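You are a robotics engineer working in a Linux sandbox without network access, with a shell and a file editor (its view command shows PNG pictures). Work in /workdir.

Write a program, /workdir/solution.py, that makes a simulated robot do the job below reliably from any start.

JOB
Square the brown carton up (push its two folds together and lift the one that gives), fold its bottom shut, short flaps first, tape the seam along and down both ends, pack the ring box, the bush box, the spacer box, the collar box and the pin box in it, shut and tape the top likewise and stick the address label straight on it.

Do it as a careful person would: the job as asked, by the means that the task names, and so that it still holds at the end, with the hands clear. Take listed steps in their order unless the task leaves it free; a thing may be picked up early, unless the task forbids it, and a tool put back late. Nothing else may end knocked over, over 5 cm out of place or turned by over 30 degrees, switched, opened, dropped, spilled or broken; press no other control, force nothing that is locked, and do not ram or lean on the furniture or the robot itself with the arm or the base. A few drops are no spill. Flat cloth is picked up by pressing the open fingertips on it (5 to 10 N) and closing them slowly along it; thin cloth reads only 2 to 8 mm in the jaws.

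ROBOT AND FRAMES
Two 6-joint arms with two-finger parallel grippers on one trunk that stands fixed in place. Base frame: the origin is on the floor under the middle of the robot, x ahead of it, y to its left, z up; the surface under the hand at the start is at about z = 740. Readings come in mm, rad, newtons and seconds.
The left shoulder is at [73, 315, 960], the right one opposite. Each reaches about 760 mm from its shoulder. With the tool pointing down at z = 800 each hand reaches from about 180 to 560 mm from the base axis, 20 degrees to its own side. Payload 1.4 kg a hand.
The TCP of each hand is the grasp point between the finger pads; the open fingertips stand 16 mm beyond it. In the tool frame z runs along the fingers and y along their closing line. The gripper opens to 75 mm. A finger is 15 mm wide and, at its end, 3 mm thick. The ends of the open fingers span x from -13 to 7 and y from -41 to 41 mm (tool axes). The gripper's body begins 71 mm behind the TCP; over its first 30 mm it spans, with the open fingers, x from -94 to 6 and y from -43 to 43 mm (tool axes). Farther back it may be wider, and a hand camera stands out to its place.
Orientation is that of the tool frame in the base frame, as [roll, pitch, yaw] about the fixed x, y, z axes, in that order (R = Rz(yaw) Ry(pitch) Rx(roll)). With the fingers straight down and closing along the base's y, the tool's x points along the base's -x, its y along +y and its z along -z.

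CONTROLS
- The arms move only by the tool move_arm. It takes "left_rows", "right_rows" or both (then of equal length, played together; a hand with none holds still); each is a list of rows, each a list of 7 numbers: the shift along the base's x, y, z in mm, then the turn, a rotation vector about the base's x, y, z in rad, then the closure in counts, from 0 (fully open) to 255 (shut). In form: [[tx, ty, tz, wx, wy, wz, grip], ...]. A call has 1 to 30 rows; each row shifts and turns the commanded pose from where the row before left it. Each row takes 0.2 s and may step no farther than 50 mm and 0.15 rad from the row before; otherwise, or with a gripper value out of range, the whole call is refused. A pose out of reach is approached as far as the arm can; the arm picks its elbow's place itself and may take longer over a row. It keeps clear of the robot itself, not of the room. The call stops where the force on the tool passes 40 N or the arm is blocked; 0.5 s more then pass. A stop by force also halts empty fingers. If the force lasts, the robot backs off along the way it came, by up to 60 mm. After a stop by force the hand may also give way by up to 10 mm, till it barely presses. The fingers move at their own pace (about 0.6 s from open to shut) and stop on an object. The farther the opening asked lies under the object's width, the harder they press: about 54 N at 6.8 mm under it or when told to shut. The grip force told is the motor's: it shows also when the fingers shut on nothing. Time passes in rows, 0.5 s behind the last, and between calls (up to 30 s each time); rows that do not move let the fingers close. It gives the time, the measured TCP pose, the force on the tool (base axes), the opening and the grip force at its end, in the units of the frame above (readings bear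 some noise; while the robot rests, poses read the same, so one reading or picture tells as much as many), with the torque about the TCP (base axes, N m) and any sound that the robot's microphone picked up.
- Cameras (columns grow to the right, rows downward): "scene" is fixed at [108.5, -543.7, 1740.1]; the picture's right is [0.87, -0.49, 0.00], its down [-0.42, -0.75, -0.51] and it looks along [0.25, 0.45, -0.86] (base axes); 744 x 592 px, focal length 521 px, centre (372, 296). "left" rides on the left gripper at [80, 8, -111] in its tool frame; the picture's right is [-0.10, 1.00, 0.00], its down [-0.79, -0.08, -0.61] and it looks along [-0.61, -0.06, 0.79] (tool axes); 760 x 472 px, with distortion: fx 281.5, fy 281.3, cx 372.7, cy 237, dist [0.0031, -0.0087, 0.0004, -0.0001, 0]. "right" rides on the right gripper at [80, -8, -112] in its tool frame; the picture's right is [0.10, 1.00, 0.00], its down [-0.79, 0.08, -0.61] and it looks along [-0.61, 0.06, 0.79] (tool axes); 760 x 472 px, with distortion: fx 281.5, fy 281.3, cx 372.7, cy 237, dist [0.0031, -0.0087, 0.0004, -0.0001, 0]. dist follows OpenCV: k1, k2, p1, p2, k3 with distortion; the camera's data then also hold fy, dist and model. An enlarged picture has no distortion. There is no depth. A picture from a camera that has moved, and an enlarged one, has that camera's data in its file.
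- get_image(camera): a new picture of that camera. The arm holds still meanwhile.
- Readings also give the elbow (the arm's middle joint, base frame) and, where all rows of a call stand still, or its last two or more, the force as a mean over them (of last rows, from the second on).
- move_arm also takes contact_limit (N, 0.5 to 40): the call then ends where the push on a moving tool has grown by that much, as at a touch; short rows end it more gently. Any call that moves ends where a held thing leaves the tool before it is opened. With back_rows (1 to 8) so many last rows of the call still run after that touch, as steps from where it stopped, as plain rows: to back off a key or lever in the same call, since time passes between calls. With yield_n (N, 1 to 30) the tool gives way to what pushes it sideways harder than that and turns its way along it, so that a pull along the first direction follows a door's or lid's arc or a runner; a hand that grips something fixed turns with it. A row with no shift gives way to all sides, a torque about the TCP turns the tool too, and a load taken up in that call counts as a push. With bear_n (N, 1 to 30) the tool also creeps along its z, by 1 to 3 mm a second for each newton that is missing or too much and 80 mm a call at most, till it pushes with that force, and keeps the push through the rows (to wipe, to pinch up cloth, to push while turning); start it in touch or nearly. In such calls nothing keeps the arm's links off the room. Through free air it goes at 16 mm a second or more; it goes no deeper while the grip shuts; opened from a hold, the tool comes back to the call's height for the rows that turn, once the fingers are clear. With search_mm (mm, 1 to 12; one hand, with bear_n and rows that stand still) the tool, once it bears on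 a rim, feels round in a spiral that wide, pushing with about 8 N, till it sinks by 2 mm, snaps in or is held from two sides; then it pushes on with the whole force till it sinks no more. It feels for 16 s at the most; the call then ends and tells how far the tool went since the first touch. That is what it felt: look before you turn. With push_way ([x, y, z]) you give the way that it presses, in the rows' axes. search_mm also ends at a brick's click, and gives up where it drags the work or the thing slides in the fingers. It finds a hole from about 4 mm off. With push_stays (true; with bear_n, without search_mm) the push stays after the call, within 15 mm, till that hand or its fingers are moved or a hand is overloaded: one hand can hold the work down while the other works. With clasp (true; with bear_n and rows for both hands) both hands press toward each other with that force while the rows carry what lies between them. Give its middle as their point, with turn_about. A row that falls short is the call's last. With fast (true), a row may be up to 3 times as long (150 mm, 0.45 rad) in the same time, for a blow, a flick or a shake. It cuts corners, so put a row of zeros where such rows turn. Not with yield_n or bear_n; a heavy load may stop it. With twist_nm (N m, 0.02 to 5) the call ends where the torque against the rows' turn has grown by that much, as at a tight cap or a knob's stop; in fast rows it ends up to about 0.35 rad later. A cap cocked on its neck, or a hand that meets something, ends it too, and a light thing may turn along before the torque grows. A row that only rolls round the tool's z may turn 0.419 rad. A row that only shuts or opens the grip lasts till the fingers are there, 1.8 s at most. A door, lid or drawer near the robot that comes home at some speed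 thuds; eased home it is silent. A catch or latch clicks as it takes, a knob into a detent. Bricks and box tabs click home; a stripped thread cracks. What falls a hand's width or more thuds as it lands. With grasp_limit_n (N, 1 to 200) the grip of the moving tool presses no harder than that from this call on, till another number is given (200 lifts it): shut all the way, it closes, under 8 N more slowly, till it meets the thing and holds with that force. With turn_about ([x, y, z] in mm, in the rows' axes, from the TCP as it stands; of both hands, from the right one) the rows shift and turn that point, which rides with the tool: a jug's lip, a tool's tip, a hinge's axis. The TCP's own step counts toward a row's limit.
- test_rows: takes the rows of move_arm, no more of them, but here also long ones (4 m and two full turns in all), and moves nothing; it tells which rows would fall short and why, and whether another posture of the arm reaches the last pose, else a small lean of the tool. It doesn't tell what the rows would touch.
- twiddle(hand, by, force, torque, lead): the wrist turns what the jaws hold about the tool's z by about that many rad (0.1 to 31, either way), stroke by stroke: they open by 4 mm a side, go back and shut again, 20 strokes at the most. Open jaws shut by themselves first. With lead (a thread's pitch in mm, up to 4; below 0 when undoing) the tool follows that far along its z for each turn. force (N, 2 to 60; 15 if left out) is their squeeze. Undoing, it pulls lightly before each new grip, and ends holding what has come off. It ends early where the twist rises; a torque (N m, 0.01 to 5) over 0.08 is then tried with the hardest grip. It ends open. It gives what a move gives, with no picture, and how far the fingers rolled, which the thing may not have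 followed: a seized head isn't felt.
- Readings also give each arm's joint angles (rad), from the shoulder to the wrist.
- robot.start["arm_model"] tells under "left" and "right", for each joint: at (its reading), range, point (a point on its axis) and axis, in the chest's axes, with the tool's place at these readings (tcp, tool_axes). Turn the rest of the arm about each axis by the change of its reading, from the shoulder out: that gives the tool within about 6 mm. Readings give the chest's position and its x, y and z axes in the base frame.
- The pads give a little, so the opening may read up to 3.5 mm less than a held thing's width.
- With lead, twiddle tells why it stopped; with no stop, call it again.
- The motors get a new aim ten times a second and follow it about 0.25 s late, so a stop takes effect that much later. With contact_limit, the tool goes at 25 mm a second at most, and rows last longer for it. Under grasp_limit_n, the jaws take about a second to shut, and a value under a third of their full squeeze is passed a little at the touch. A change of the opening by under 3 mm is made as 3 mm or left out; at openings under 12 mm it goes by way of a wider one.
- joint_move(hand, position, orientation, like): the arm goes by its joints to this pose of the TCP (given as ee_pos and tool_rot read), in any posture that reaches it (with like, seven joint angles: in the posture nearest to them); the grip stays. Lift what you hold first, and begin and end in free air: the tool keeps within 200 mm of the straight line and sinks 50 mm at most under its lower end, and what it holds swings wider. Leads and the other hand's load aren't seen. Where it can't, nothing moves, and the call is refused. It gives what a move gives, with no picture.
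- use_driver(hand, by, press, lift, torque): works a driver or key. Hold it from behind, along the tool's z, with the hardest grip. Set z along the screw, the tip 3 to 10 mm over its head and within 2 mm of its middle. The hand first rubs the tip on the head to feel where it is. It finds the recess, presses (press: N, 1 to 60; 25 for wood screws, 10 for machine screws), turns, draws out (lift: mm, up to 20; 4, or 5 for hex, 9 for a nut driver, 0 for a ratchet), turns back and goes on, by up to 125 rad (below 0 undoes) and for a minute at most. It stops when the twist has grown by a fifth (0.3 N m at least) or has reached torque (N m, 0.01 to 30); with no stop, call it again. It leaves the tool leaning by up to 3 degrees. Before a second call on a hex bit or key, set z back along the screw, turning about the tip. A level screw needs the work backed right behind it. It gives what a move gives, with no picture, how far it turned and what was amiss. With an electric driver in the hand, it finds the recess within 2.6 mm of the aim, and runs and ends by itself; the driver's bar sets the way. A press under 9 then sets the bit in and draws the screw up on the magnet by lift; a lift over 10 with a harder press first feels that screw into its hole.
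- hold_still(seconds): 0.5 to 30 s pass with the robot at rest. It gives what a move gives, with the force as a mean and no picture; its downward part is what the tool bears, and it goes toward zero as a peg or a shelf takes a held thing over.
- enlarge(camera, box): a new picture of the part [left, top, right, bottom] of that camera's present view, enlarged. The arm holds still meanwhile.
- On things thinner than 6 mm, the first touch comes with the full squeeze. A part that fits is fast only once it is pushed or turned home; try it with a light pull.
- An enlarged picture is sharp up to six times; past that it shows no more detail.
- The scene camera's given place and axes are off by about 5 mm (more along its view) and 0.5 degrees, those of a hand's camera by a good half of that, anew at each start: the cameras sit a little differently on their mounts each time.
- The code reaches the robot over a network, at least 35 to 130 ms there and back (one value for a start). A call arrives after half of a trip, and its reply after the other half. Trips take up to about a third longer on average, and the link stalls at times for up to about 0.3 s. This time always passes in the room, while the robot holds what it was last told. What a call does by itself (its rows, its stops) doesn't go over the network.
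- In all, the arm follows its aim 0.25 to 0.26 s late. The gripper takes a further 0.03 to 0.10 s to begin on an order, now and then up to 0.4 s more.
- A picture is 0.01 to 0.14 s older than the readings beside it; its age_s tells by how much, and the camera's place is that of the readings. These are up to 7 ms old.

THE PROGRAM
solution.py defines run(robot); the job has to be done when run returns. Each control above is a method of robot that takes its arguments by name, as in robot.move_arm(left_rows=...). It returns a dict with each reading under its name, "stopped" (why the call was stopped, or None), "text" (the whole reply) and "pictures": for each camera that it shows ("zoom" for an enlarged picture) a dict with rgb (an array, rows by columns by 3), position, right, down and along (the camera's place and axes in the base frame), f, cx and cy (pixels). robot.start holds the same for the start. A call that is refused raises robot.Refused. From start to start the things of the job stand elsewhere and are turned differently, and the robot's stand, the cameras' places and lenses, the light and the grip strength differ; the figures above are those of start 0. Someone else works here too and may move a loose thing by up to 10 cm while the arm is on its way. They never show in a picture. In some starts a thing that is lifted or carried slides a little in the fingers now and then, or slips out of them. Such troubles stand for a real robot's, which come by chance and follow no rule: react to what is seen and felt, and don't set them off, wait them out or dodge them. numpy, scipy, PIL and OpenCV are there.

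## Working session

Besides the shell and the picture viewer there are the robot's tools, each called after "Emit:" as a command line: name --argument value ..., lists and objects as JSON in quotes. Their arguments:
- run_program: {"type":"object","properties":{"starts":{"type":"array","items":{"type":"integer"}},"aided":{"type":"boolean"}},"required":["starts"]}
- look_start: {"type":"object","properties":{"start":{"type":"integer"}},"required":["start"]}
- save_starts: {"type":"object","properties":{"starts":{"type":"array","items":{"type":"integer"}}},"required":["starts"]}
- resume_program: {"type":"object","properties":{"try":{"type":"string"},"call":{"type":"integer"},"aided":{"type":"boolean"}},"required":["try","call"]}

Start 0 reads:
time_s: 0.0
left_ee_pos: [252.7, 588.8, 958.4]
left_tool_rot: [3.128, 0.003, -3.131]
left_force: [0.2, -0.6, -0.3]
left_moment: [-0.02, -0.02, -0.02]
left_finger_gap: 75.0
left_grasp_force: 0.1
left_joint angles: [-0.883, 0.382, 0.0, 1.452, 1.293, 1.576, -0.871]
left_elbow: [135.0, 392.0, 1205.0]
right_ee_pos: [298.3, -398.8, 980.6]
right_tool_rot: [-3.14, -0.018, 3.131]
right_force: [0.6, -0.2, 0.7]
right_moment: [-0.03, -0.01, -0.01]
right_finger_gap: 75.0
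right_grasp_force: 0.1
right_joint angles: [-0.333, 0.117, 0.0, 1.702, 1.339, 1.578, -0.323]
right_elbow: [108.0, -317.1, 1222.0]
chest position: [-0.0, 0.1, 960.1]
chest axes: [[1.0, 0.0, 0.0], [0.0, 1.0, 0.0], [0.0, 0.0, 1.0]]
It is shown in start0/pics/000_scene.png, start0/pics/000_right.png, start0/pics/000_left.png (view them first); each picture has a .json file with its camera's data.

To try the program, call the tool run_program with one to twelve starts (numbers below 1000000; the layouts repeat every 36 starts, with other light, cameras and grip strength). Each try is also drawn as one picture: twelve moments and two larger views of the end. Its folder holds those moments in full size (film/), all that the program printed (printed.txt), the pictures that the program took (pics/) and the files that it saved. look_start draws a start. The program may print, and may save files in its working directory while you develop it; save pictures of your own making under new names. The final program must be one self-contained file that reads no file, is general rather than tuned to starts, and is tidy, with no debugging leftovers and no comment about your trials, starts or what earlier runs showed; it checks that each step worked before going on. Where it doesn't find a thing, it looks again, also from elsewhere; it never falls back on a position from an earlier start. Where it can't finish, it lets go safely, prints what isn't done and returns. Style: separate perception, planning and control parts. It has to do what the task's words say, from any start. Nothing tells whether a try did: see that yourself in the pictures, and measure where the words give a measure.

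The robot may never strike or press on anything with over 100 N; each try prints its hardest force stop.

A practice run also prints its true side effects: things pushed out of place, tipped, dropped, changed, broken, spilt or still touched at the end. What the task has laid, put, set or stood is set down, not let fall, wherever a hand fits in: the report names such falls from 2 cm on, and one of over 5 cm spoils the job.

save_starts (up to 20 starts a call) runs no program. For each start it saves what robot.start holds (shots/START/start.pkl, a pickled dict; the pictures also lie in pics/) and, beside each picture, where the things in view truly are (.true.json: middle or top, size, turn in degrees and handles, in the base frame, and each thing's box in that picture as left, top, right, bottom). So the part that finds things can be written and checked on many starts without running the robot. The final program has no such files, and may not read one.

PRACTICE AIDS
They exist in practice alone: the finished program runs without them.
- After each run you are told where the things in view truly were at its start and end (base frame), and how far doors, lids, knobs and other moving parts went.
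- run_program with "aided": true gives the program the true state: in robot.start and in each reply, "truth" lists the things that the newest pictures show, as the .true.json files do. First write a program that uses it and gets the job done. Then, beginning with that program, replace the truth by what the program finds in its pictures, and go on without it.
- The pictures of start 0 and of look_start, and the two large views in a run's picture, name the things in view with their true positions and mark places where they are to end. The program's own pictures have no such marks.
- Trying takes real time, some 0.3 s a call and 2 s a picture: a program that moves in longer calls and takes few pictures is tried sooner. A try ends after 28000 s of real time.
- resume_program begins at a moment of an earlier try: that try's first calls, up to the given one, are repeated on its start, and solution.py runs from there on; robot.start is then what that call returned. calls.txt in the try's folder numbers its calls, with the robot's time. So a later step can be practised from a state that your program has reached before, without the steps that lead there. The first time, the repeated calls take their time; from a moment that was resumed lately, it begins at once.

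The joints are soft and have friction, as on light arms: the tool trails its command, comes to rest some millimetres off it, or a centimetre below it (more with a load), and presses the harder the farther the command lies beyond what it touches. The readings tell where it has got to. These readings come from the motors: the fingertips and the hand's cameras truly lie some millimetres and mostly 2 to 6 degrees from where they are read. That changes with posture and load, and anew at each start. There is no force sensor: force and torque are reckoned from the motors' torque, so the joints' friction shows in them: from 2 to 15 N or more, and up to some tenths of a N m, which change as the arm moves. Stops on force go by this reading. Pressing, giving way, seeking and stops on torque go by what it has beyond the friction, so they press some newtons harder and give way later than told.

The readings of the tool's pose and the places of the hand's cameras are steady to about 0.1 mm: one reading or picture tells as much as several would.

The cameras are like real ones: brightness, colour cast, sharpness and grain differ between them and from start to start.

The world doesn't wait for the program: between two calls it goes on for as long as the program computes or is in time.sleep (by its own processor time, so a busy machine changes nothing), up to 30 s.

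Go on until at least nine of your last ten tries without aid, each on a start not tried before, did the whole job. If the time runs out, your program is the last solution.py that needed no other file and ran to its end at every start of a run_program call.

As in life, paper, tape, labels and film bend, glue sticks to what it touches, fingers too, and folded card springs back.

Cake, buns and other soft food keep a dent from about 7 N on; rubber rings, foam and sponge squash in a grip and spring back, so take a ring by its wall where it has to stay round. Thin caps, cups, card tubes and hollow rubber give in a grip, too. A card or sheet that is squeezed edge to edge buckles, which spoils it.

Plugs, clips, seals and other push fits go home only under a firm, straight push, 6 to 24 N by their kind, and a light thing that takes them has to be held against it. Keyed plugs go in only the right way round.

```bash
cd /workdir; ls -laR . | head -100; nproc; free -g; python3 --version
```

```text
.:
total 16
drwxr-xr-x  4 agent agent 4096 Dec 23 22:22 .
drwxr-xr-x 22 root  root  4096 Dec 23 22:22 ..
drwxr-xr-x  2 agent agent 4096 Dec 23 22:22 pics
drwxr-xr-x  3 agent agent 4096 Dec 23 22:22 start0

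./pics:
total 8
drwxr-xr-x 2 agent agent 4096 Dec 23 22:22 .
drwxr-xr-x 4 agent agent 4096 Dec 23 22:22 ..

./start0:
total 12
drwxr-xr-x 3 agent agent 4096 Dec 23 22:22 .
drwxr-xr-x 4 agent agent 4096 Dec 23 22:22 ..
drwxr-xr-x 2 agent agent 4096 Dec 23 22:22 pics

./start0/pics:
total 1580
drwxr-xr-x 2 agent agent   4096 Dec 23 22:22 .
drwxr-xr-x 3 agent agent   4096 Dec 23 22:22 ..
-rw-r--r-- 1 agent agent    276 Jan  1  1970 000_left.json
-rw-r--r-- 1 agent agent 456998 Jan  1  1970 000_left.png
-rw-r--r-- 1 agent agent    276 Jan  1  1970 000_right.json
-rw-r--r-- 1 agent agent 522111 Jan  1  1970 000_right.png
-rw-r--r-- 1 agent agent    197 Jan  1  1970 000_scene.json
-rw-r--r-- 1 agent agent 613072 Jan  1  1970 000_scene.png
2
               total        used        free      shared  buff/cache   available
Mem:               3           0           3           0           0           3
Swap:              0           0           0
Python 3.13.15
```

View /workdir/start0/pics/000_scene.png

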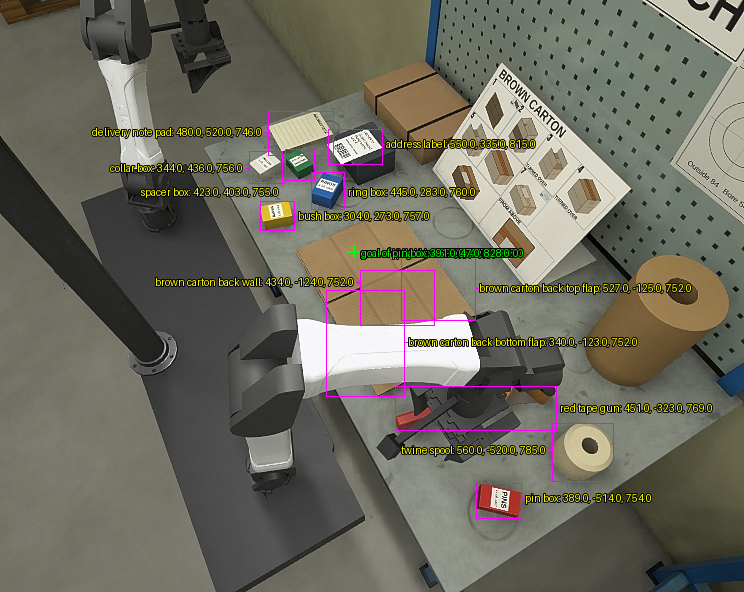

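View /workdir/start0/pics/000_right.png

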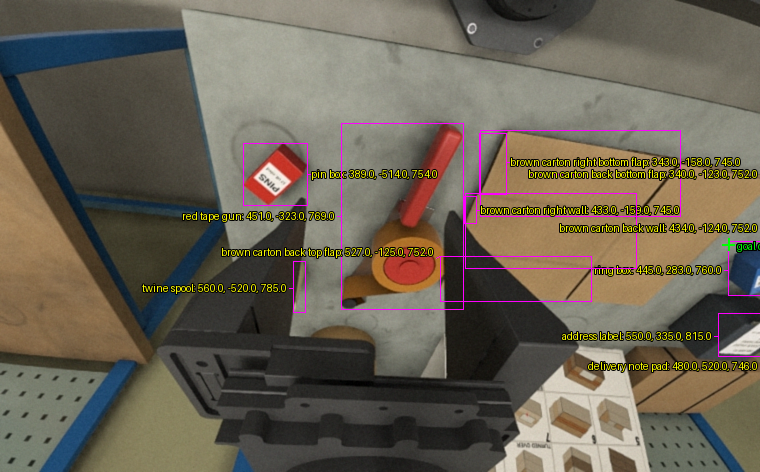

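View /workdir/start0/pics/000_left.png

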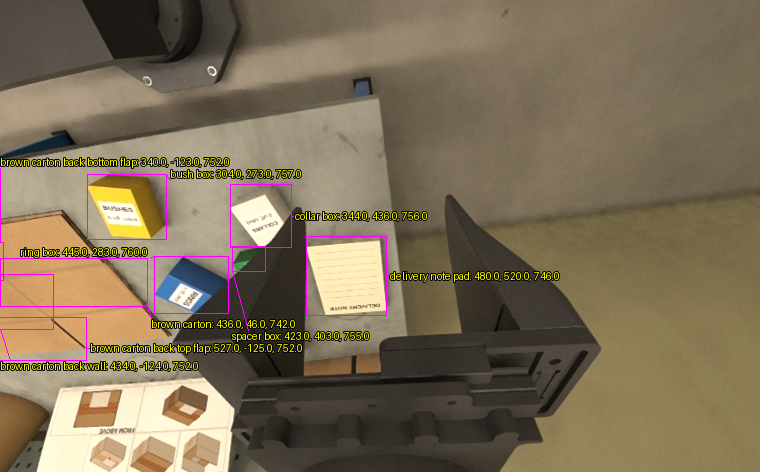

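Emit:
save_starts --starts '[0,1,2,3,4,5,6,7,8,9,10,11,12,13,14,15,16,17]'

```text
shots/0: start.pkl, pics/000_scene.true.json, pics/000_right.true.json, pics/000_left.true.json
shots/1: start.pkl, pics/000_scene.true.json, pics/000_right.true.json, pics/000_left.true.json
shots/2: start.pkl, pics/000_scene.true.json, pics/000_right.true.json, pics/000_left.true.json
shots/3: start.pkl, pics/000_scene.true.json, pics/000_right.true.json, pics/000_left.true.json
shots/4: start.pkl, pics/000_scene.true.json, pics/000_right.true.json, pics/000_left.true.json
shots/5: start.pkl, pics/000_scene.true.json, pics/000_right.true.json, pics/000_left.true.json
shots/6: start.pkl, pics/000_scene.true.json, pics/000_right.true.json, pics/000_left.true.json
shots/7: start.pkl, pics/000_scene.true.json, pics/000_right.true.json, pics/000_left.true.json
shots/8: start.pkl, pics/000_scene.true.json, pics/000_right.true.json, pics/000_left.true.json
shots/9: start.pkl, pics/000_scene.true.json, pics/000_right.true.json, pics/000_left.true.json
shots/10: start.pkl, pics/000_scene.true.json, pics/000_right.true.json, pics/000_left.true.json
shots/11: start.pkl, pics/000_scene.true.json, pics/000_right.true.json, pics/000_left.true.json
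shots/12: start.pkl, pics/000_scene.true.json, pics/000_right.true.json, pics/000_left.true.json
shots/13: start.pkl, pics/000_scene.true.json, pics/000_right.true.json, pics/000_left.true.json
shots/14: start.pkl, pics/000_scene.true.json, pics/000_right.true.json, pics/000_left.true.json
shots/15: start.pkl, pics/000_scene.true.json, pics/000_right.true.json, pics/000_left.true.json
shots/16: start.pkl, pics/000_scene.true.json, pics/000_right.true.json, pics/000_left.true.json
shots/17: start.pkl, pics/000_scene.true.json, pics/000_right.true.json, pics/000_left.true.json
```

```bash
cd /workdir; cat start0/pics/*.json; ls -R shots | head -40; pip list 2>/dev/null
```

```text
{"position": [171.6, 594.3, 1070.2], "right": [0.0861, 0.9962, 0.0146], "down": [0.7858, -0.0769, 0.6136], "along": [0.6124, -0.0414, -0.7895], "f": 281.5, "cx": 372.7, "cy": 237.0, "fy": 281.3, "dist": [0.0031, -0.0087, 0.0004, -0.0001, 0], "model": "radial", "age_s": 0.023}{"position": [220.2, -404.6, 1093.9], "right": [-0.0876, 0.9961, 0.0001], "down": [0.7988, 0.0702, 0.5975], "along": [0.5953, 0.0524, -0.8018], "f": 281.5, "cx": 372.7, "cy": 237.0, "fy": 281.3, "dist": [0.0031, -0.0087, 0.0004, -0.0001, 0], "model": "radial", "age_s": 0.036}{"position": [108.5, -543.7, 1740.1], "right": [0.8739, -0.4862, 0.0], "down": [-0.4177, -0.7508, -0.5116], "along": [0.2487, 0.4471, -0.8592], "f": 520.9, "cx": 372.0, "cy": 296.0, "age_s": 0.083}shots:
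0
1
10
11
12
13
14
15
16
17
2
3
4
5
6
7
8
9

shots/0:
pics
start.pkl

shots/0/pics:
000_left.json
000_left.png
000_left.true.json
000_right.json
000_right.png
000_right.true.json
000_scene.json
000_scene.png
000_scene.true.json

shots/1:
pics
start.pkl

shots/1/pics:
```

Emit:
save_starts --starts '[18,19,20,21,22,23,24,25,26,27,28,29,30,31,32,33,34,35]'

```text
shots/18: start.pkl, pics/000_scene.true.json, pics/000_right.true.json, pics/000_left.true.json
shots/19: start.pkl, pics/000_scene.true.json, pics/000_right.true.json, pics/000_left.true.json
shots/20: start.pkl, pics/000_scene.true.json, pics/000_right.true.json, pics/000_left.true.json
shots/21: start.pkl, pics/000_scene.true.json, pics/000_right.true.json, pics/000_left.true.json
shots/22: start.pkl, pics/000_scene.true.json, pics/000_right.true.json, pics/000_left.true.json
shots/23: start.pkl, pics/000_scene.true.json, pics/000_right.true.json, pics/000_left.true.json
shots/24: start.pkl, pics/000_scene.true.json, pics/000_right.true.json, pics/000_left.true.json
shots/25: start.pkl, pics/000_scene.true.json, pics/000_right.true.json, pics/000_left.true.json
shots/26: start.pkl, pics/000_scene.true.json, pics/000_right.true.json, pics/000_left.true.json
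shots/27: start.pkl, pics/000_scene.true.json, pics/000_right.true.json, pics/000_left.true.json
shots/28: start.pkl, pics/000_scene.true.json, pics/000_right.true.json, pics/000_left.true.json
shots/29: start.pkl, pics/000_scene.true.json, pics/000_right.true.json, pics/000_left.true.json
shots/30: start.pkl, pics/000_scene.true.json, pics/000_right.true.json, pics/000_left.true.json
shots/31: start.pkl, pics/000_scene.true.json, pics/000_right.true.json, pics/000_left.true.json
shots/32: start.pkl, pics/000_scene.true.json, pics/000_right.true.json, pics/000_left.true.json
shots/33: start.pkl, pics/000_scene.true.json, pics/000_right.true.json, pics/000_left.true.json
shots/34: start.pkl, pics/000_scene.true.json, pics/000_right.true.json, pics/000_left.true.json
shots/35: start.pkl, pics/000_scene.true.json, pics/000_right.true.json, pics/000_left.true.json
```

```bash
cd /workdir; cat shots/0/pics/000_scene.true.json; echo; python3 -c "
import pickle
d=pickle.load(open('shots/0/start.pkl','rb'))
for k,v in d.items():
    if k=='pictures':
        for c,p in v.items(): print(c,{a:(b if a!='rgb' else b.shape) for a,b in p.items()})
    else: print(k,':',v)
"; python3 -c "import numpy,scipy,cv2,PIL;print(numpy.__version__,scipy.__version__,cv2.__version__,PIL.__version__)"; python3 -c "import matplotlib"; python3 -c "import mujoco"
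```

```text
{"time_s": 0.0, "things": [{"name": "brown carton", "centre": [436.0, 46.0, 742.0], "size": [240.0, 101.0, 4.0], "yaw": -91.0, "tilt": 0, "foot_top_z": [740.0, 743.0]}, {"name": "ring box", "centre": [445.0, 283.0, 760.0], "size": [54.0, 72.0, 40.0], "yaw": -51.0, "tilt": 0, "foot_top_z": [740.0, 780.0], "box": [311, 172, 344, 209]}, {"name": "brown carton inside", "top": [391.0, 47.0, 828.0], "size": [228.0, 158.0], "yaw": -91.0}, {"name": "bush box", "centre": [304.0, 273.0, 757.0], "size": [48.0, 70.0, 34.0], "yaw": 76.0, "tilt": 0, "foot_top_z": [740.0, 774.0], "box": [260, 201, 294, 230]}, {"name": "spacer box", "centre": [423.0, 403.0, 755.0], "size": [46.0, 66.0, 30.0], "yaw": -173.0, "tilt": 0, "foot_top_z": [740.0, 770.0], "box": [285, 149, 314, 180]}, {"name": "collar box", "centre": [344.0, 436.0, 756.0], "size": [50.0, 64.0, 32.0], "yaw": -77.0, "tilt": 0, "foot_top_z": [740.0, 772.0], "box": [249, 151, 282, 183]}, {"name": "pin box", "centre": [389.0, -514.0, 754.0], "size": [40.0, 70.0, 28.0], "yaw": -132.0, "tilt": 0, "foot_top_z": [740.0, 768.0], "box": [476, 483, 521, 518]}, {"name": "address label", "centre": [550.0, 335.0, 815.0], "size": [76.0, 114.0, 0.0], "yaw": -90.0, "tilt": 0, "foot_top_z": [814.0, 816.0], "box": [328, 129, 382, 164]}, {"name": "red tape gun", "centre": [451.0, -323.0, 769.0], "size": [307.0, 125.0, 58.0], "yaw": -11.0, "tilt": 0, "foot_top_z": [740.0, 798.0], "handles": [[356.0, -321.0, 769.0]], "box": [395, 386, 556, 430]}, {"name": "delivery note pad", "centre": [480.0, 520.0, 746.0], "size": [105.0, 148.0, 12.0], "yaw": -93.0, "tilt": 0, "foot_top_z": [740.0, 752.0], "box": [268, 111, 333, 155]}, {"name": "brown carton right bottom flap", "centre": [343.0, -158.0, 745.0], "handles": [[309.0, -130.0, 744.0]], "moves":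 "turns", "axis": [0.01, 1.0, -0.03], "pivot": [386.0, -158.0, 745.0], "now": -0.0, "shut_open": [90.0, 0.0]}, {"name": "twine spool", "centre": [560.0, -520.0, 785.0], "size": [84.0, 84.0, 90.0], "yaw": -90.0, "tilt": 0, "foot_top_z": [740.0, 830.0], "box": [552, 423, 613, 481]}, {"name": "brown carton back bottom flap", "centre": [340.0, -123.0, 752.0], "handles": [[304.0, -161.0, 752.0]], "moves": "turns", "axis": [-0.01, -1.0, 0.0], "pivot": [383.0, -123.0, 752.0], "now": 0.0, "shut_open": [90.0, 0.0], "box": [326, 290, 404, 396]}, {"name": "brown carton right wall", "centre": [433.0, -159.0, 745.0], "moves": "turns", "axis": [-1.0, 0.01, 0.0], "pivot": [434.0, -74.0, 743.0], "now": 2.0, "shut_open": [90.0, 0.0]}, {"name": "brown carton back wall", "centre": [434.0, -124.0, 752.0], "moves": "turns", "axis": [-1.0, 0.01, 0.0], "pivot": [432.0, -244.0, 750.0], "now": 178.0, "shut_open": [90.0, 0.0], "box": [360, 270, 434, 325]}, {"name": "brown carton back top flap", "centre": [527.0, -125.0, 752.0], "handles": [[562.0, -126.0, 752.0]], "moves": "turns", "axis": [0.01, 1.0, 0.0], "pivot": [484.0, -125.0, 752.0], "now": 0.0, "shut_open": [90.0, 0.0], "box": [401, 257, 475, 320]}]}
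stopped : None
text : time_s: 0.0
left_ee_pos: [252.7, 588.8, 958.4]
left_tool_rot: [3.128, 0.003, -3.131]
left_force: [0.2, -0.6, -0.3]
left_moment: [-0.02, -0.02, -0.02]
left_finger_gap: 75.0
left_grasp_force: 0.1
left_joint angles: [-0.883, 0.382, 0.0, 1.452, 1.293, 1.576, -0.871]
left_elbow: [135.0, 392.0, 1205.0]
right_ee_pos: [298.3, -398.8, 980.6]
right_tool_rot: [-3.14, -0.018, 3.131]
right_force: [0.6, -0.2, 0.7]
right_moment: [-0.03, -0.01, -0.01]
right_finger_gap: 75.0
right_grasp_force: 0.1
right_joint angles: [-0.333, 0.117, 0.0, 1.702, 1.339, 1.578, -0.323]
right_elbow: [108.0, -317.1, 1222.0]
chest position: [-0.0, 0.1, 960.1]
chest axes: [[1.0, 0.0, 0.0], [0.0, 1.0, 0.0], [0.0, 0.0, 1.0]]
time_s : 0.0
left_ee_pos : [252.7, 588.8, 958.4]
left_tool_rot : [3.128, 0.003, -3.131]
left_force : [0.2, -0.6, -0.3]
left_moment : [-0.02, -0.02, -0.02]
left_finger_gap : 75.0
left_grasp_force : 0.1
left_joint angles : [-0.883, 0.382, 0.0, 1.452, 1.293, 1.576, -0.871]
left_elbow : [135.0, 392.0, 1205.0]
right_ee_pos : [298.3, -398.8, 980.6]
right_tool_rot : [-3.14, -0.018, 3.131]
right_force : [0.6, -0.2, 0.7]
right_moment : [-0.03, -0.01, -0.01]
right_finger_gap : 75.0
right_grasp_force : 0.1
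right_joint angles : [-0.333, 0.117, 0.0, 1.702, 1.339, 1.578, -0.323]
right_elbow : [108.0, -317.1, 1222.0]
chest position : [-0.0, 0.1, 960.1]
chest axes : [[1.0, 0.0, 0.0], [0.0, 1.0, 0.0], [0.0, 0.0, 1.0]]
scene {'position': array([ 108.5, -543.7, 1740.1]), 'right': array([ 0.8739, -0.4862,  0.    ]), 'down': array([-0.4177, -0.7508, -0.5116]), 'along': array([ 0.2487,  0.4471, -0.8592]), 'f': 520.9, 'cx': 372.0, 'cy': 296.0, 'age_s': 0.083, 'rgb': (592, 744, 3)}
right {'position': array([ 220.2, -404.6, 1093.9]), 'right': array([-8.760e-02,  9.961e-01,  1.000e-04]), 'down': array([0.7988, 0.0702, 0.5975]), 'along': array([ 0.5953,  0.0524, -0.8018]), 'f': 281.5, 'cx': 372.7, 'cy': 237.0, 'fy': 281.3, 'dist': array([ 0.0031, -0.0087,  0.0004, -0.0001,  0.    ]), 'model': 'radial', 'age_s': 0.036, 'rgb': (472, 760, 3)}
left {'position': array([ 171.6,  594.3, 1070.2]), 'right': array([0.0861, 0.9962, 0.0146]), 'down': array([ 0.7858, -0.0769,  0.6136]), 'along': array([ 0.6124, -0.0414, -0.7895]), 'f': 281.5, 'cx': 372.7, 'cy': 237.0, 'fy': 281.3, 'dist': array([ 0.0031, -0.0087,  0.0004, -0.0001,  0.    ]), 'model': 'radial', 'age_s': 0.023, 'rgb': (472, 760, 3)}
arm_model : {'left': {'at': [-0.88244, 0.3824, 0.0, 1.45281, 1.29364, 1.57673, -0.87162], 'range': [[-2.58309, 3.01942], [-1.53589, 2.05949], [0.0, 0.0], [0.03491, 3.05433], [-1.53589, 1.53589], [0.03491, 3.10669], [-2.05949, 2.05949]], 'point': [[60.0, 300.0, -40.9], [72.7, 315.4, 0.0], [72.7, 315.4, 0.0], [135.3, 391.5, 244.9], [295.5, 586.3, 238.8], [321.2, 617.5, 165.3], [296.2, 587.5, 129.5]], 'axis': [[0.0, 0.0, -1.0], [-0.7723, 0.6352, 0.0], [0.0, 0.0, 0.0], [-0.7723, 0.6352, 0.0], [-0.7723, 0.6352, 0.0], [0.6352, 0.7723, 0.0126], [-0.0034, -0.0136, 0.9999]], 'slides': [False, False, False, False, False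, False, False], 'tcp': [252.6, 588.8, -1.6], 'tool_axes': [[-0.9999, -0.011, -0.0035], [-0.011, 0.9999, 0.0135], [0.0034, 0.0136, -0.9999]]}, 'right': {'at': [-0.33388, 0.11729, 0.0, 1.70187, 1.33867, 1.57865, -0.32341], 'range': [[-2.58309, 3.01942], [-1.53589, 2.05949], [0.0, 0.0], [0.03491, 3.05433], [-1.53589, 1.53589], [0.03491, 3.10669], [-2.05949, 2.05949]], 'point': [[60.0, -300.0, -40.9], [78.9, -306.5, 0.0], [78.9, -306.5, 0.0], [108.1, -316.7, 262.2], [346.4, -399.3, 260.1], [382.5, -411.9, 185.5], [344.6, -399.0, 150.8]], 'axis': [[0.0, 0.0, 1.0], [0.3278, 0.9448, 0.0], [0.0, 0.0, 0.0], [0.3278, 0.9448, 0.0], [0.3278, 0.9448, 0.0], [-0.9446, 0.3277, 0.0163], [-0.018, -0.0021, -0.9998]], 'slides': [False, False, False, False, False, False, False], 'tcp': [298.2, -398.8, 20.6], 'tool_axes': [[-0.9998, 0.0105, 0.018], [0.0105, 0.9999, -0.0023], [-0.018, -0.0021, -0.9998]]}}
2.3.5 1.16.1 4.12.0 12.3.0Traceback (most recent call last):
  File "<string>", line 1, in <module>
    import matplotlib
ModuleNotFoundError: No module named 'matplotlib'
```

View /workdir/shots/0/pics/000_scene.png

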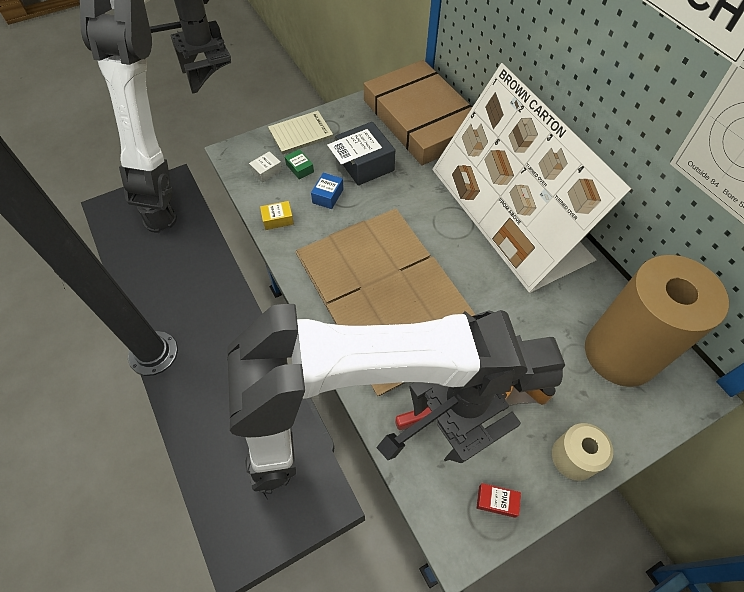

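```bash
cd /workdir; mkdir -p dev view; cat > dev/summ.py <<'E'
import json,glob,pickle
allnames={}
for s in range(36):
    th={}
    for c in ['scene','left','right']:
        for t in json.load(open(f'shots/{s}/pics/000_{c}.true.json'))['things']:
            th.setdefault(t['name'],t)
    d=pickle.load(open(f'shots/{s}/start.pkl','rb'))
    print('---',s, d['left_ee_pos'],d['right_ee_pos'], d['chest position'], d['pictures']['scene']['position'])
    for n,t in th.items():
        allnames.setdefault(n,[]).append(s)
        if 'size' in t and 'centre' in t and s<12:
            print('   ',n,t['centre'],t['size'],t['yaw'],t.get('handles',''))
print(allnames)
E
python3 dev/summ.py
python3 - <<'E'
from PIL import Image
for k in range(3):
    W=Image.new('RGB',(4*496,3*395))
    for i in range(12):
        im=Image.open(f'/workdir/shots/{k*12+i}/pics/000_scene.png').resize((496,395))
        W.paste(im,((i%4)*496,(i//4)*395))
    W.save(f'/workdir/view/scenes{k}.png')
E
```

```text
--- 0 [252.7, 588.8, 958.4] [298.3, -398.8, 980.6] [-0.0, 0.1, 960.1] [ 108.5 -543.7 1740.1]
    brown carton [436.0, 46.0, 742.0] [240.0, 101.0, 4.0] -91.0 
    ring box [445.0, 283.0, 760.0] [54.0, 72.0, 40.0] -51.0 
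    bush box [304.0, 273.0, 757.0] [48.0, 70.0, 34.0] 76.0 
    spacer box [423.0, 403.0, 755.0] [46.0, 66.0, 30.0] -173.0 
    collar box [344.0, 436.0, 756.0] [50.0, 64.0, 32.0] -77.0 
    pin box [389.0, -514.0, 754.0] [40.0, 70.0, 28.0] -132.0 
    address label [550.0, 335.0, 815.0] [76.0, 114.0, 0.0] -90.0 
    red tape gun [451.0, -323.0, 769.0] [307.0, 125.0, 58.0] -11.0 [[356.0, -321.0, 769.0]]
    delivery note pad [480.0, 520.0, 746.0] [105.0, 148.0, 12.0] -93.0 
    twine spool [560.0, -520.0, 785.0] [84.0, 84.0, 90.0] -90.0 
--- 1 [279.3, 281.3, 1021.3] [269.9, -20.0, 958.8] [0.3, -0.0, 960.2] [-344.9  767.2 1588.9]
    brown carton [441.0, 65.0, 742.0] [240.0, 101.0, 4.0] -90.0 
    ring box [463.0, 315.0, 760.0] [54.0, 72.0, 40.0] 2.0 
    bush box [372.0, 427.0, 757.0] [48.0, 70.0, 34.0] 162.0 
    spacer box [546.0, 300.0, 755.0] [46.0, 66.0, 30.0] 70.0 
    collar box [467.0, 410.0, 756.0] [50.0, 64.0, 32.0] 5.0 
    pin box [531.0, -488.0, 754.0] [40.0, 70.0, 28.0] 36.0 
    address label [664.0, 286.0, 815.0] [76.0, 114.0, 0.0] -88.0 
--- 2 [286.4, 171.2, 988.9] [310.0, -117.8, 958.5] [0.0, -0.0, 960.2] [ 448.2  817.8 1456. ]
    brown carton [464.0, -27.0, 742.0] [240.0, 101.0, 4.0] -93.0 
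    ring box [379.0, 353.0, 760.0] [54.0, 72.0, 40.0] 102.0 
    bush box [377.0, 196.0, 757.0] [48.0, 70.0, 34.0] -134.0 
    spacer box [466.0, 216.0, 755.0] [46.0, 66.0, 30.0] 0.0 
    collar box [528.0, 309.0, 756.0] [50.0, 64.0, 32.0] 64.0 
    pin box [407.0, -626.0, 754.0] [40.0, 70.0, 28.0] -5.0 
    address label [632.0, 243.0, 815.0] [76.0, 114.0, 0.0] -83.0 
--- 3 [302.0, 257.9, 1021.8] [301.1, -390.6, 955.2] [-0.0, -0.1, 960.1] [ 221.9  728.2 1597.5]
    brown carton [452.0, 58.0, 742.0] [240.0, 101.0, 4.0] -109.0 
    ring box [296.0, 328.0, 760.0] [54.0, 72.0, 40.0] -103.0 
    bush box [402.0, 366.0, 757.0] [48.0, 70.0, 34.0] -157.0 
    spacer box [441.0, 271.0, 755.0] [46.0, 66.0, 30.0] 80.0 
    collar box [349.0, 459.0, 756.0] [50.0, 64.0, 32.0] 90.0 
    pin box [386.0, -478.0, 754.0] [40.0, 70.0, 28.0] -40.0 
    address label [578.0, 368.0, 815.0] [76.0, 114.0, 0.0] -96.0 
    red tape gun [422.0, -331.0, 769.0] [307.0, 125.0, 58.0] -9.0 [[327.0, -334.0, 769.0]]
    twine spool [560.0, -520.0, 785.0] [84.0, 84.0, 90.0] -90.0 
--- 4 [208.3, 509.9, 954.9] [269.8, -46.0, 957.6] [0.0, 0.0, 960.0] [  24.   484.4 1700. ]
    brown carton [398.0, 55.0, 742.0] [240.0, 101.0, 4.0] -70.0 
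    ring box [329.0, 340.0, 760.0] [54.0, 72.0, 40.0] 7.0 
    bush box [446.0, 395.0, 757.0] [48.0, 70.0, 34.0] 65.0 
    spacer box [454.0, 262.0, 755.0] [46.0, 66.0, 30.0] 145.0 
    collar box [546.0, 404.0, 756.0] [50.0, 64.0, 32.0] -14.0 
    pin box [431.0, -488.0, 754.0] [40.0, 70.0, 28.0] 37.0 
    address label [602.0, 279.0, 815.0] [76.0, 114.0, 0.0] -100.0 
--- 5 [215.7, 611.8, 954.7] [268.6, 24.6, 959.7] [-0.0, 0.2, 959.8] [7.0000e-01 5.9340e+02 1.6881e+03]
    brown carton [434.0, 129.0, 742.0] [240.0, 101.0, 4.0] -97.0 
    ring box [365.0, 308.0, 760.0] [54.0, 72.0, 40.0] 102.0 
    bush box [391.0, 508.0, 757.0] [48.0, 70.0, 34.0] -38.0 
    spacer box [473.0, 356.0, 755.0] [46.0, 66.0, 30.0] -18.0 
    collar box [362.0, 408.0, 756.0] [50.0, 64.0, 32.0] 154.0 
    pin box [497.0, -487.0, 754.0] [40.0, 70.0, 28.0] -107.0 
    address label [632.0, 374.0, 815.0] [76.0, 114.0, 0.0] -91.0 
--- 6 [228.9, 502.6, 989.0] [288.5, -418.8, 954.4] [-0.0, -0.0, 960.0] [  26.1  160.7 2211.2]
    brown carton [502.0, 14.0, 742.0] [240.0, 101.0, 4.0] -88.0 
    ring box [533.0, 234.0, 760.0] [54.0, 72.0, 40.0] -174.0 
    bush box [364.0, 417.0, 757.0] [48.0, 70.0, 34.0] -82.0 
    spacer box [357.0, 302.0, 755.0] [46.0, 66.0, 30.0] 174.0 
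    collar box [513.0, 358.0, 756.0] [50.0, 64.0, 32.0] 44.0 
    pin box [321.0, -524.0, 754.0] [40.0, 70.0, 28.0] 103.0 
    address label [632.0, 310.0, 815.0] [76.0, 114.0, 0.0] -103.0 
    red tape gun [484.0, -373.0, 769.0] [307.0, 125.0, 58.0] -3.0 [[390.0, -385.0, 769.0]]
    delivery note pad [530.0, 470.0, 746.0] [105.0, 148.0, 12.0] -93.0 
    twine spool [610.0, -570.0, 785.0] [84.0, 84.0, 90.0] -90.0 
--- 7 [303.5, 253.2, 1005.4] [293.8, -406.6, 957.0] [-0.0, 0.0, 960.0] [-278.9 1260.2 1835. ]
    brown carton [386.0, 57.0, 742.0] [240.0, 101.0, 4.0] -79.0 
    ring box [406.0, 257.0, 760.0] [54.0, 72.0, 40.0] 74.0 
    bush box [515.0, 296.0, 757.0] [48.0, 70.0, 34.0] -12.0 
    spacer box [355.0, 410.0, 755.0] [46.0, 66.0, 30.0] -31.0 
    collar box [671.0, 191.0, 756.0] [50.0, 64.0, 32.0] -45.0 
    pin box [460.0, -492.0, 754.0] [40.0, 70.0, 28.0] -83.0 
    address label [624.0, 366.0, 815.0] [76.0, 114.0, 0.0] -84.0 
    red tape gun [503.0, -326.0, 769.0] [307.0, 125.0, 58.0] 15.0 [[417.0, -366.0, 769.0]]
--- 8 [272.0, 361.6, 957.8] [313.8, -351.7, 953.7] [0.0, 0.0, 960.0] [-212.7 -363.7 1670.8]
    brown carton [466.0, 133.0, 742.0] [240.0, 101.0, 4.0] -111.0 
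    ring box [255.0, 135.0, 760.0] [54.0, 72.0, 40.0] 33.0 
    bush box [316.0, 396.0, 757.0] [48.0, 70.0, 34.0] -111.0 
    spacer box [221.0, 374.0, 755.0] [46.0, 66.0, 30.0] -151.0 
    collar box [249.0, 534.0, 756.0] [50.0, 64.0, 32.0] 107.0 
    pin box [304.0, -455.0, 754.0] [40.0, 70.0, 28.0] 131.0 
    address label [459.0, 372.0, 815.0] [76.0, 114.0, 0.0] -98.0 
    red tape gun [375.0, -278.0, 769.0] [307.0, 125.0, 58.0] 1.0 [[281.0, -297.0, 769.0]]
    label feeder [485.0, 369.0, 777.0] [120.0, 118.0, 75.0] -98.0 
    twine spool [510.0, -470.0, 785.0] [84.0, 84.0, 90.0] -90.0 
    delivery note pad [430.0, 570.0, 746.0] [105.0, 148.0, 12.0] -93.0 
--- 9 [348.1, 295.3, 957.0] [271.2, 12.5, 959.5] [0.0, 0.0, 960.1] [ -60.5 1197.4 1179.4]
    brown carton [343.0, 55.0, 742.0] [240.0, 101.0, 4.0] -89.0 
    ring box [276.0, 280.0, 760.0] [54.0, 72.0, 40.0] -7.0 
    bush box [257.0, 414.0, 757.0] [48.0, 70.0, 34.0] 160.0 
    spacer box [367.0, 281.0, 755.0] [46.0, 66.0, 30.0] 151.0 
    collar box [361.0, 401.0, 756.0] [50.0, 64.0, 32.0] 41.0 
    pin box [408.0, -464.0, 754.0] [40.0, 70.0, 28.0] 99.0 
    address label [527.0, 333.0, 815.0] [76.0, 114.0, 0.0] -100.0 
    label feeder [552.0, 328.0, 777.0] [120.0, 118.0, 75.0] -100.0 
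--- 10 [324.6, 226.6, 957.2] [264.2, -64.2, 990.3] [-0.0, -0.1, 960.0] [ -303.1 -1405.4  1923.7]
    brown carton [317.0, -10.0, 742.0] [240.0, 101.0, 4.0] -81.0 
    ring box [314.0, 216.0, 760.0] [54.0, 72.0, 40.0] -165.0 
    bush box [429.0, 294.0, 757.0] [48.0, 70.0, 34.0] -132.0 
    spacer box [449.0, 175.0, 755.0] [46.0, 66.0, 30.0] -39.0 
    collar box [293.0, 349.0, 756.0] [50.0, 64.0, 32.0] -96.0 
    pin box [439.0, -548.0, 754.0] [40.0, 70.0, 28.0] -61.0 
    address label [581.0, 253.0, 815.0] [76.0, 114.0, 0.0] -101.0 
--- 11 [299.4, 259.2, 957.1] [268.5, -31.7, 994.1] [0.0, 0.1, 960.1] [ 205.5 -556.1 1640.6]
    brown carton [485.0, 87.0, 742.0] [240.0, 101.0, 4.0] -95.0 
    ring box [343.0, 272.0, 760.0] [54.0, 72.0, 40.0] -170.0 
    bush box [356.0, 483.0, 757.0] [48.0, 70.0, 34.0] -47.0 
    spacer box [665.0, 151.0, 755.0] [46.0, 66.0, 30.0] -99.0 
    collar box [472.0, 352.0, 756.0] [50.0, 64.0, 32.0] 52.0 
    pin box [437.0, -425.0, 754.0] [40.0, 70.0, 28.0] -70.0 
    address label [628.0, 357.0, 815.0] [76.0, 114.0, 0.0] -101.0 
--- 12 [223.7, 607.2, 956.9] [269.5, -30.4, 958.3] [-0.0, -0.0, 960.0] [  -47.9 -1178.4  2116.5]
--- 13 [259.5, 299.3, 988.1] [269.8, -2.9, 959.1] [-0.2, 0.0, 959.9] [ 181.   233.4 1823.5]
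--- 14 [261.5, 581.6, 956.6] [268.3, -38.0, 958.7] [-0.2, -0.1, 960.1] [  55.7 -729.3 1467.3]
--- 15 [253.5, 476.8, 1023.3] [313.7, -106.4, 959.2] [0.1, 0.1, 959.8] [  83.1  565.1 1660.6]
--- 16 [263.2, 297.6, 984.2] [269.1, -20.7, 958.2] [-0.0, -0.1, 960.1] [ -13.   880.2 1804.4]
--- 17 [207.1, 517.0, 1007.0] [269.7, -46.8, 957.8] [0.2, 0.1, 960.1] [  86.5  541.9 1724.9]
--- 18 [265.9, 580.1, 957.2] [267.4, -49.5, 957.8] [0.1, -0.0, 959.9] [ 243.5 -820.7 1442.2]
--- 19 [324.1, 343.3, 957.1] [304.6, -382.9, 954.6] [-0.1, -0.1, 960.1] [ 197.4 -538.8 1673.2]
--- 20 [294.2, 156.6, 1025.3] [320.5, -83.7, 958.5] [0.1, 0.2, 960.0] [ 107.   651.4 1444.8]
--- 21 [326.1, 226.4, 957.0] [259.0, -79.1, 1005.2] [-0.1, -0.1, 960.1] [ -162.6 -1923.6  2076.3]
--- 22 [267.2, 578.1, 958.8] [321.2, -87.0, 958.0] [-0.1, -0.0, 960.0] [-291.   654.9 1969.5]
--- 23 [343.9, 260.8, 1000.3] [267.3, -60.7, 991.4] [-0.1, -0.1, 960.1] [ 212.6 -807.  1513.8]
--- 24 [351.4, 243.1, 956.9] [291.8, -409.8, 951.1] [-0.0, -0.0, 959.9] [ 116.3 -136.6 1831.3]
--- 25 [183.8, 530.6, 987.5] [268.0, 26.1, 959.2] [-0.0, 0.1, 959.9] [ 289.6  701.6 1650.1]
--- 26 [296.9, 304.4, 1006.0] [302.0, -388.0, 956.3] [0.1, 0.1, 960.1] [ 260.7 -593.5 1711.7]
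--- 27 [253.2, 305.2, 1016.7] [310.1, -367.8, 956.9] [-0.1, -0.0, 960.2] [-177.5 1368.8 1865.1]
--- 28 [202.1, 521.4, 1021.0] [270.6, -30.2, 958.1] [0.1, 0.0, 960.2] [  71.2  519.  1732.7]
--- 29 [309.6, 247.4, 956.6] [292.8, -410.5, 988.8] [-0.1, 0.2, 960.0] [-230.  1296.  1859.2]
--- 30 [290.9, 332.2, 957.2] [268.7, -32.7, 960.0] [0.0, -0.1, 959.9] [-592.6  882.7 2045.8]
--- 31 [224.4, 505.8, 1005.3] [265.5, -63.1, 957.4] [0.0, 0.1, 959.9] [ 142.   771.2 1999.5]
--- 32 [183.4, 523.1, 1001.7] [307.8, -372.9, 958.6] [0.1, -0.2, 960.0] [ 374.6  656.1 1699.2]
--- 33 [232.2, 599.4, 958.8] [270.6, -0.2, 959.1] [-0.0, 0.0, 960.1] [ 240.3  866.7 1539.7]
--- 34 [317.8, 236.2, 1005.8] [269.5, -50.8, 957.8] [-0.0, -0.1, 960.0] [ 393.7 -866.7 1532.9]
--- 35 [269.5, 341.5, 956.7] [269.9, 0.4, 984.7] [-0.1, 0.1, 959.9] [ 177.4 -590.6 1623.7]
{'brown carton': [0, 1, 2, 3, 4, 5, 6, 7, 8, 9, 10, 11, 12, 13, 14, 15, 16, 17, 18, 19, 20, 21, 22, 23, 24, 25, 26, 27, 28, 29, 30, 31, 32, 33, 34, 35], 'ring box': [0, 1, 2, 3, 4, 5, 6, 7, 8, 9, 10, 11, 12, 13, 14, 15, 16, 17, 18, 19, 20, 21, 22, 23, 24, 25, 26, 27, 28, 29, 30, 31, 32, 33, 34, 35], 'brown carton inside': [0, 1, 2, 3, 4, 5, 6, 7, 8, 9, 10, 11, 12, 13, 14, 15, 16, 17, 18, 19, 20, 21, 22, 23, 24, 25, 26, 27, 28, 29, 30, 31, 32, 33, 34, 35], 'bush box': [0, 1, 2, 3, 4, 5, 6, 7, 8, 9, 10, 11, 12, 13, 14, 15, 16, 17, 18, 19, 20, 21, 22, 23, 24, 25, 26, 27, 28, 29, 30, 31, 32, 33, 34, 35], 'spacer box': [0, 1, 2, 3, 4, 5, 6, 7, 8, 9, 10, 11, 12, 13, 14, 15, 16, 17, 18, 19, 20, 21, 22, 23, 24, 25, 26, 27, 28, 29, 30, 31, 32, 33, 34, 35], 'collar box': [0, 1, 2, 3, 4, 5, 6, 7, 8, 9, 10, 11, 12, 13, 14, 15, 16, 17, 18, 19, 20, 21, 22, 23, 24, 25, 26, 27, 28, 29, 30, 31, 32, 33, 34, 35], 'pin box': [0, 1, 2, 3, 4, 5, 6, 7, 8, 9, 10, 11, 12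, 13, 14, 15, 16, 17, 18, 19, 20, 21, 22, 23, 24, 25, 26, 27, 28, 29, 30, 31, 32, 33, 34, 35], 'address label': [0, 1, 2, 3, 4, 5, 6, 7, 8, 9, 10, 11, 12, 13, 14, 15, 16, 17, 18, 19, 20, 21, 22, 23, 24, 25, 26, 27, 28, 29, 30, 31, 32, 33, 34, 35], 'red tape gun': [0, 3, 6, 7, 8, 19, 24, 26, 27, 32], 'delivery note pad': [0, 6, 8, 14, 19, 22, 30, 32], 'brown carton right bottom flap': [0, 1, 3, 5, 6, 7, 10, 11, 12, 14, 17, 18, 19, 21, 23, 24, 26, 27, 29, 31, 32, 33, 34, 35], 'twine spool': [0, 3, 6, 8, 26, 27, 32], 'brown carton back bottom flap': [0, 1, 2, 4, 5, 6, 7, 9, 10, 11, 12, 13, 14, 15, 16, 17, 18, 19, 20, 21, 22, 23, 24, 25, 26, 28, 29, 30, 31, 32, 33, 34, 35], 'brown carton right wall': [0, 3, 7, 8, 10, 11, 12, 14, 18, 23, 24, 27, 29, 32, 34, 35], 'brown carton back wall': [0, 1, 2, 4, 5, 6, 9, 10, 11, 12, 13, 14, 15, 16, 17, 18, 20, 21, 22, 23, 25, 28, 30, 31, 32, 33, 34, 35], 'brown carton back top flap': [0, 1, 2, 4, 5, 12, 13, 15, 16, 17, 18, 20, 22, 25, 28, 30, 31, 35], 'brown carton front bottom flap': [1, 2, 3, 4, 5, 7, 8, 9, 10, 11, 12, 13, 14, 15, 16, 17, 18, 19, 20, 21, 22, 23, 25, 27, 28, 29, 30, 31, 33, 34, 35], 'brown carton left bottom flap': [1, 2, 3, 4, 5, 7, 8, 9, 10, 11, 12, 13, 14, 15, 16, 17, 18, 19, 20, 21, 22, 23, 24, 25, 26, 27, 28, 29, 30, 31, 33, 34, 35], 'brown carton left wall': [1, 2, 3, 4, 5, 7, 8, 9, 10, 11, 12, 13, 14, 15, 16, 17, 18, 19, 20, 21, 22, 23, 24, 25, 26, 27, 28, 29, 30, 31, 33, 34, 35], 'brown carton front top flap': [1, 2, 4, 5, 9, 13, 15, 16, 17, 20, 21, 22, 25, 26, 28, 29, 30, 31, 33], 'brown carton left top flap': [2, 4, 7, 9, 10, 11, 13, 15, 16, 19, 20, 21, 24, 25, 26, 28, 29, 33, 34], 'brown carton right top flap': [3, 6, 27], 'label feeder': [8, 9, 23, 24]}
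```

View /workdir/view/scenes0.png

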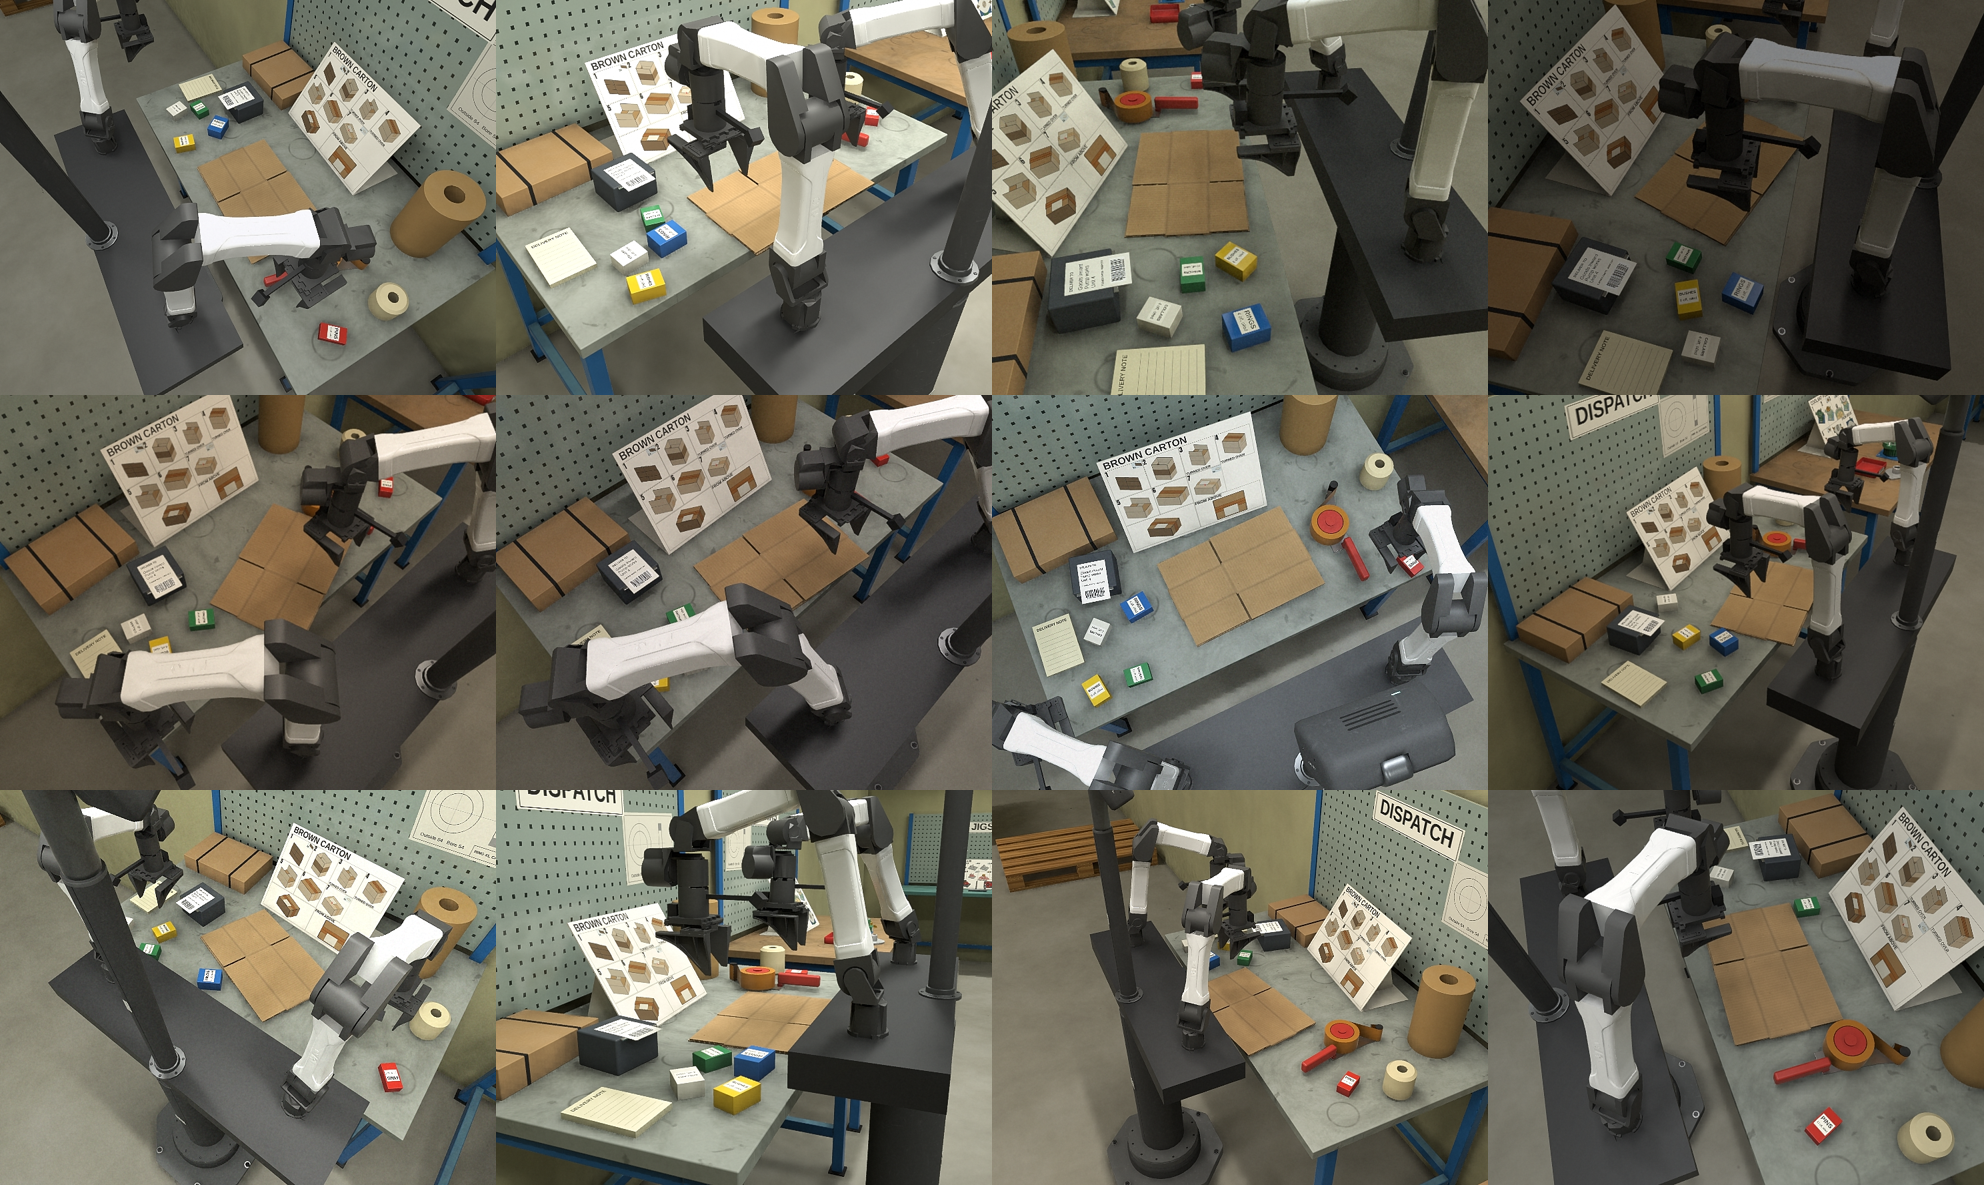

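```bash
cd /workdir; cat > solution.py <<'E'
import numpy as np
def proj(p,X):
    d=np.array(X,float)-p['position']
    z=d@p['along']
    return p['cx']+p['f']*(d@p['right'])/z, p['cy']+p['f']*(d@p['down'])/z, z
def run(robot):
    p=robot.start['pictures']['scene']
    T={t['name']:t for t in robot.start['truth']} if isinstance(robot.start['truth'],list) else robot.start['truth']
    print(robot.start['truth'])
    c=np.array(T['brown carton']['centre'])
    def zoom(X,r):
        u,v,z=proj(p,X); h=r*p['f']/z
        try:
            o=robot.enlarge(camera='scene',box=[int(max(0,u-h)),int(max(0,v-h)),int(min(744,u+h)),int(min(592,v+h))])
            print(o['text'], o['pictures']['zoom']['rgb'].shape)
        except robot.Refused as e: print(e)
    zoom([730,0,900],230)
    zoom([730,90,950],110)
    zoom([730,-90,950],110)
    zoom([700,0,820],130)
    zoom(T['address label']['centre'],110)
    if 'red tape gun' in T: zoom(T['red tape gun']['centre'],190)
    else: zoom([450,-350,770],220)
    zoom(c-[0,80,0],260)
E
```

```text
(no output)
```

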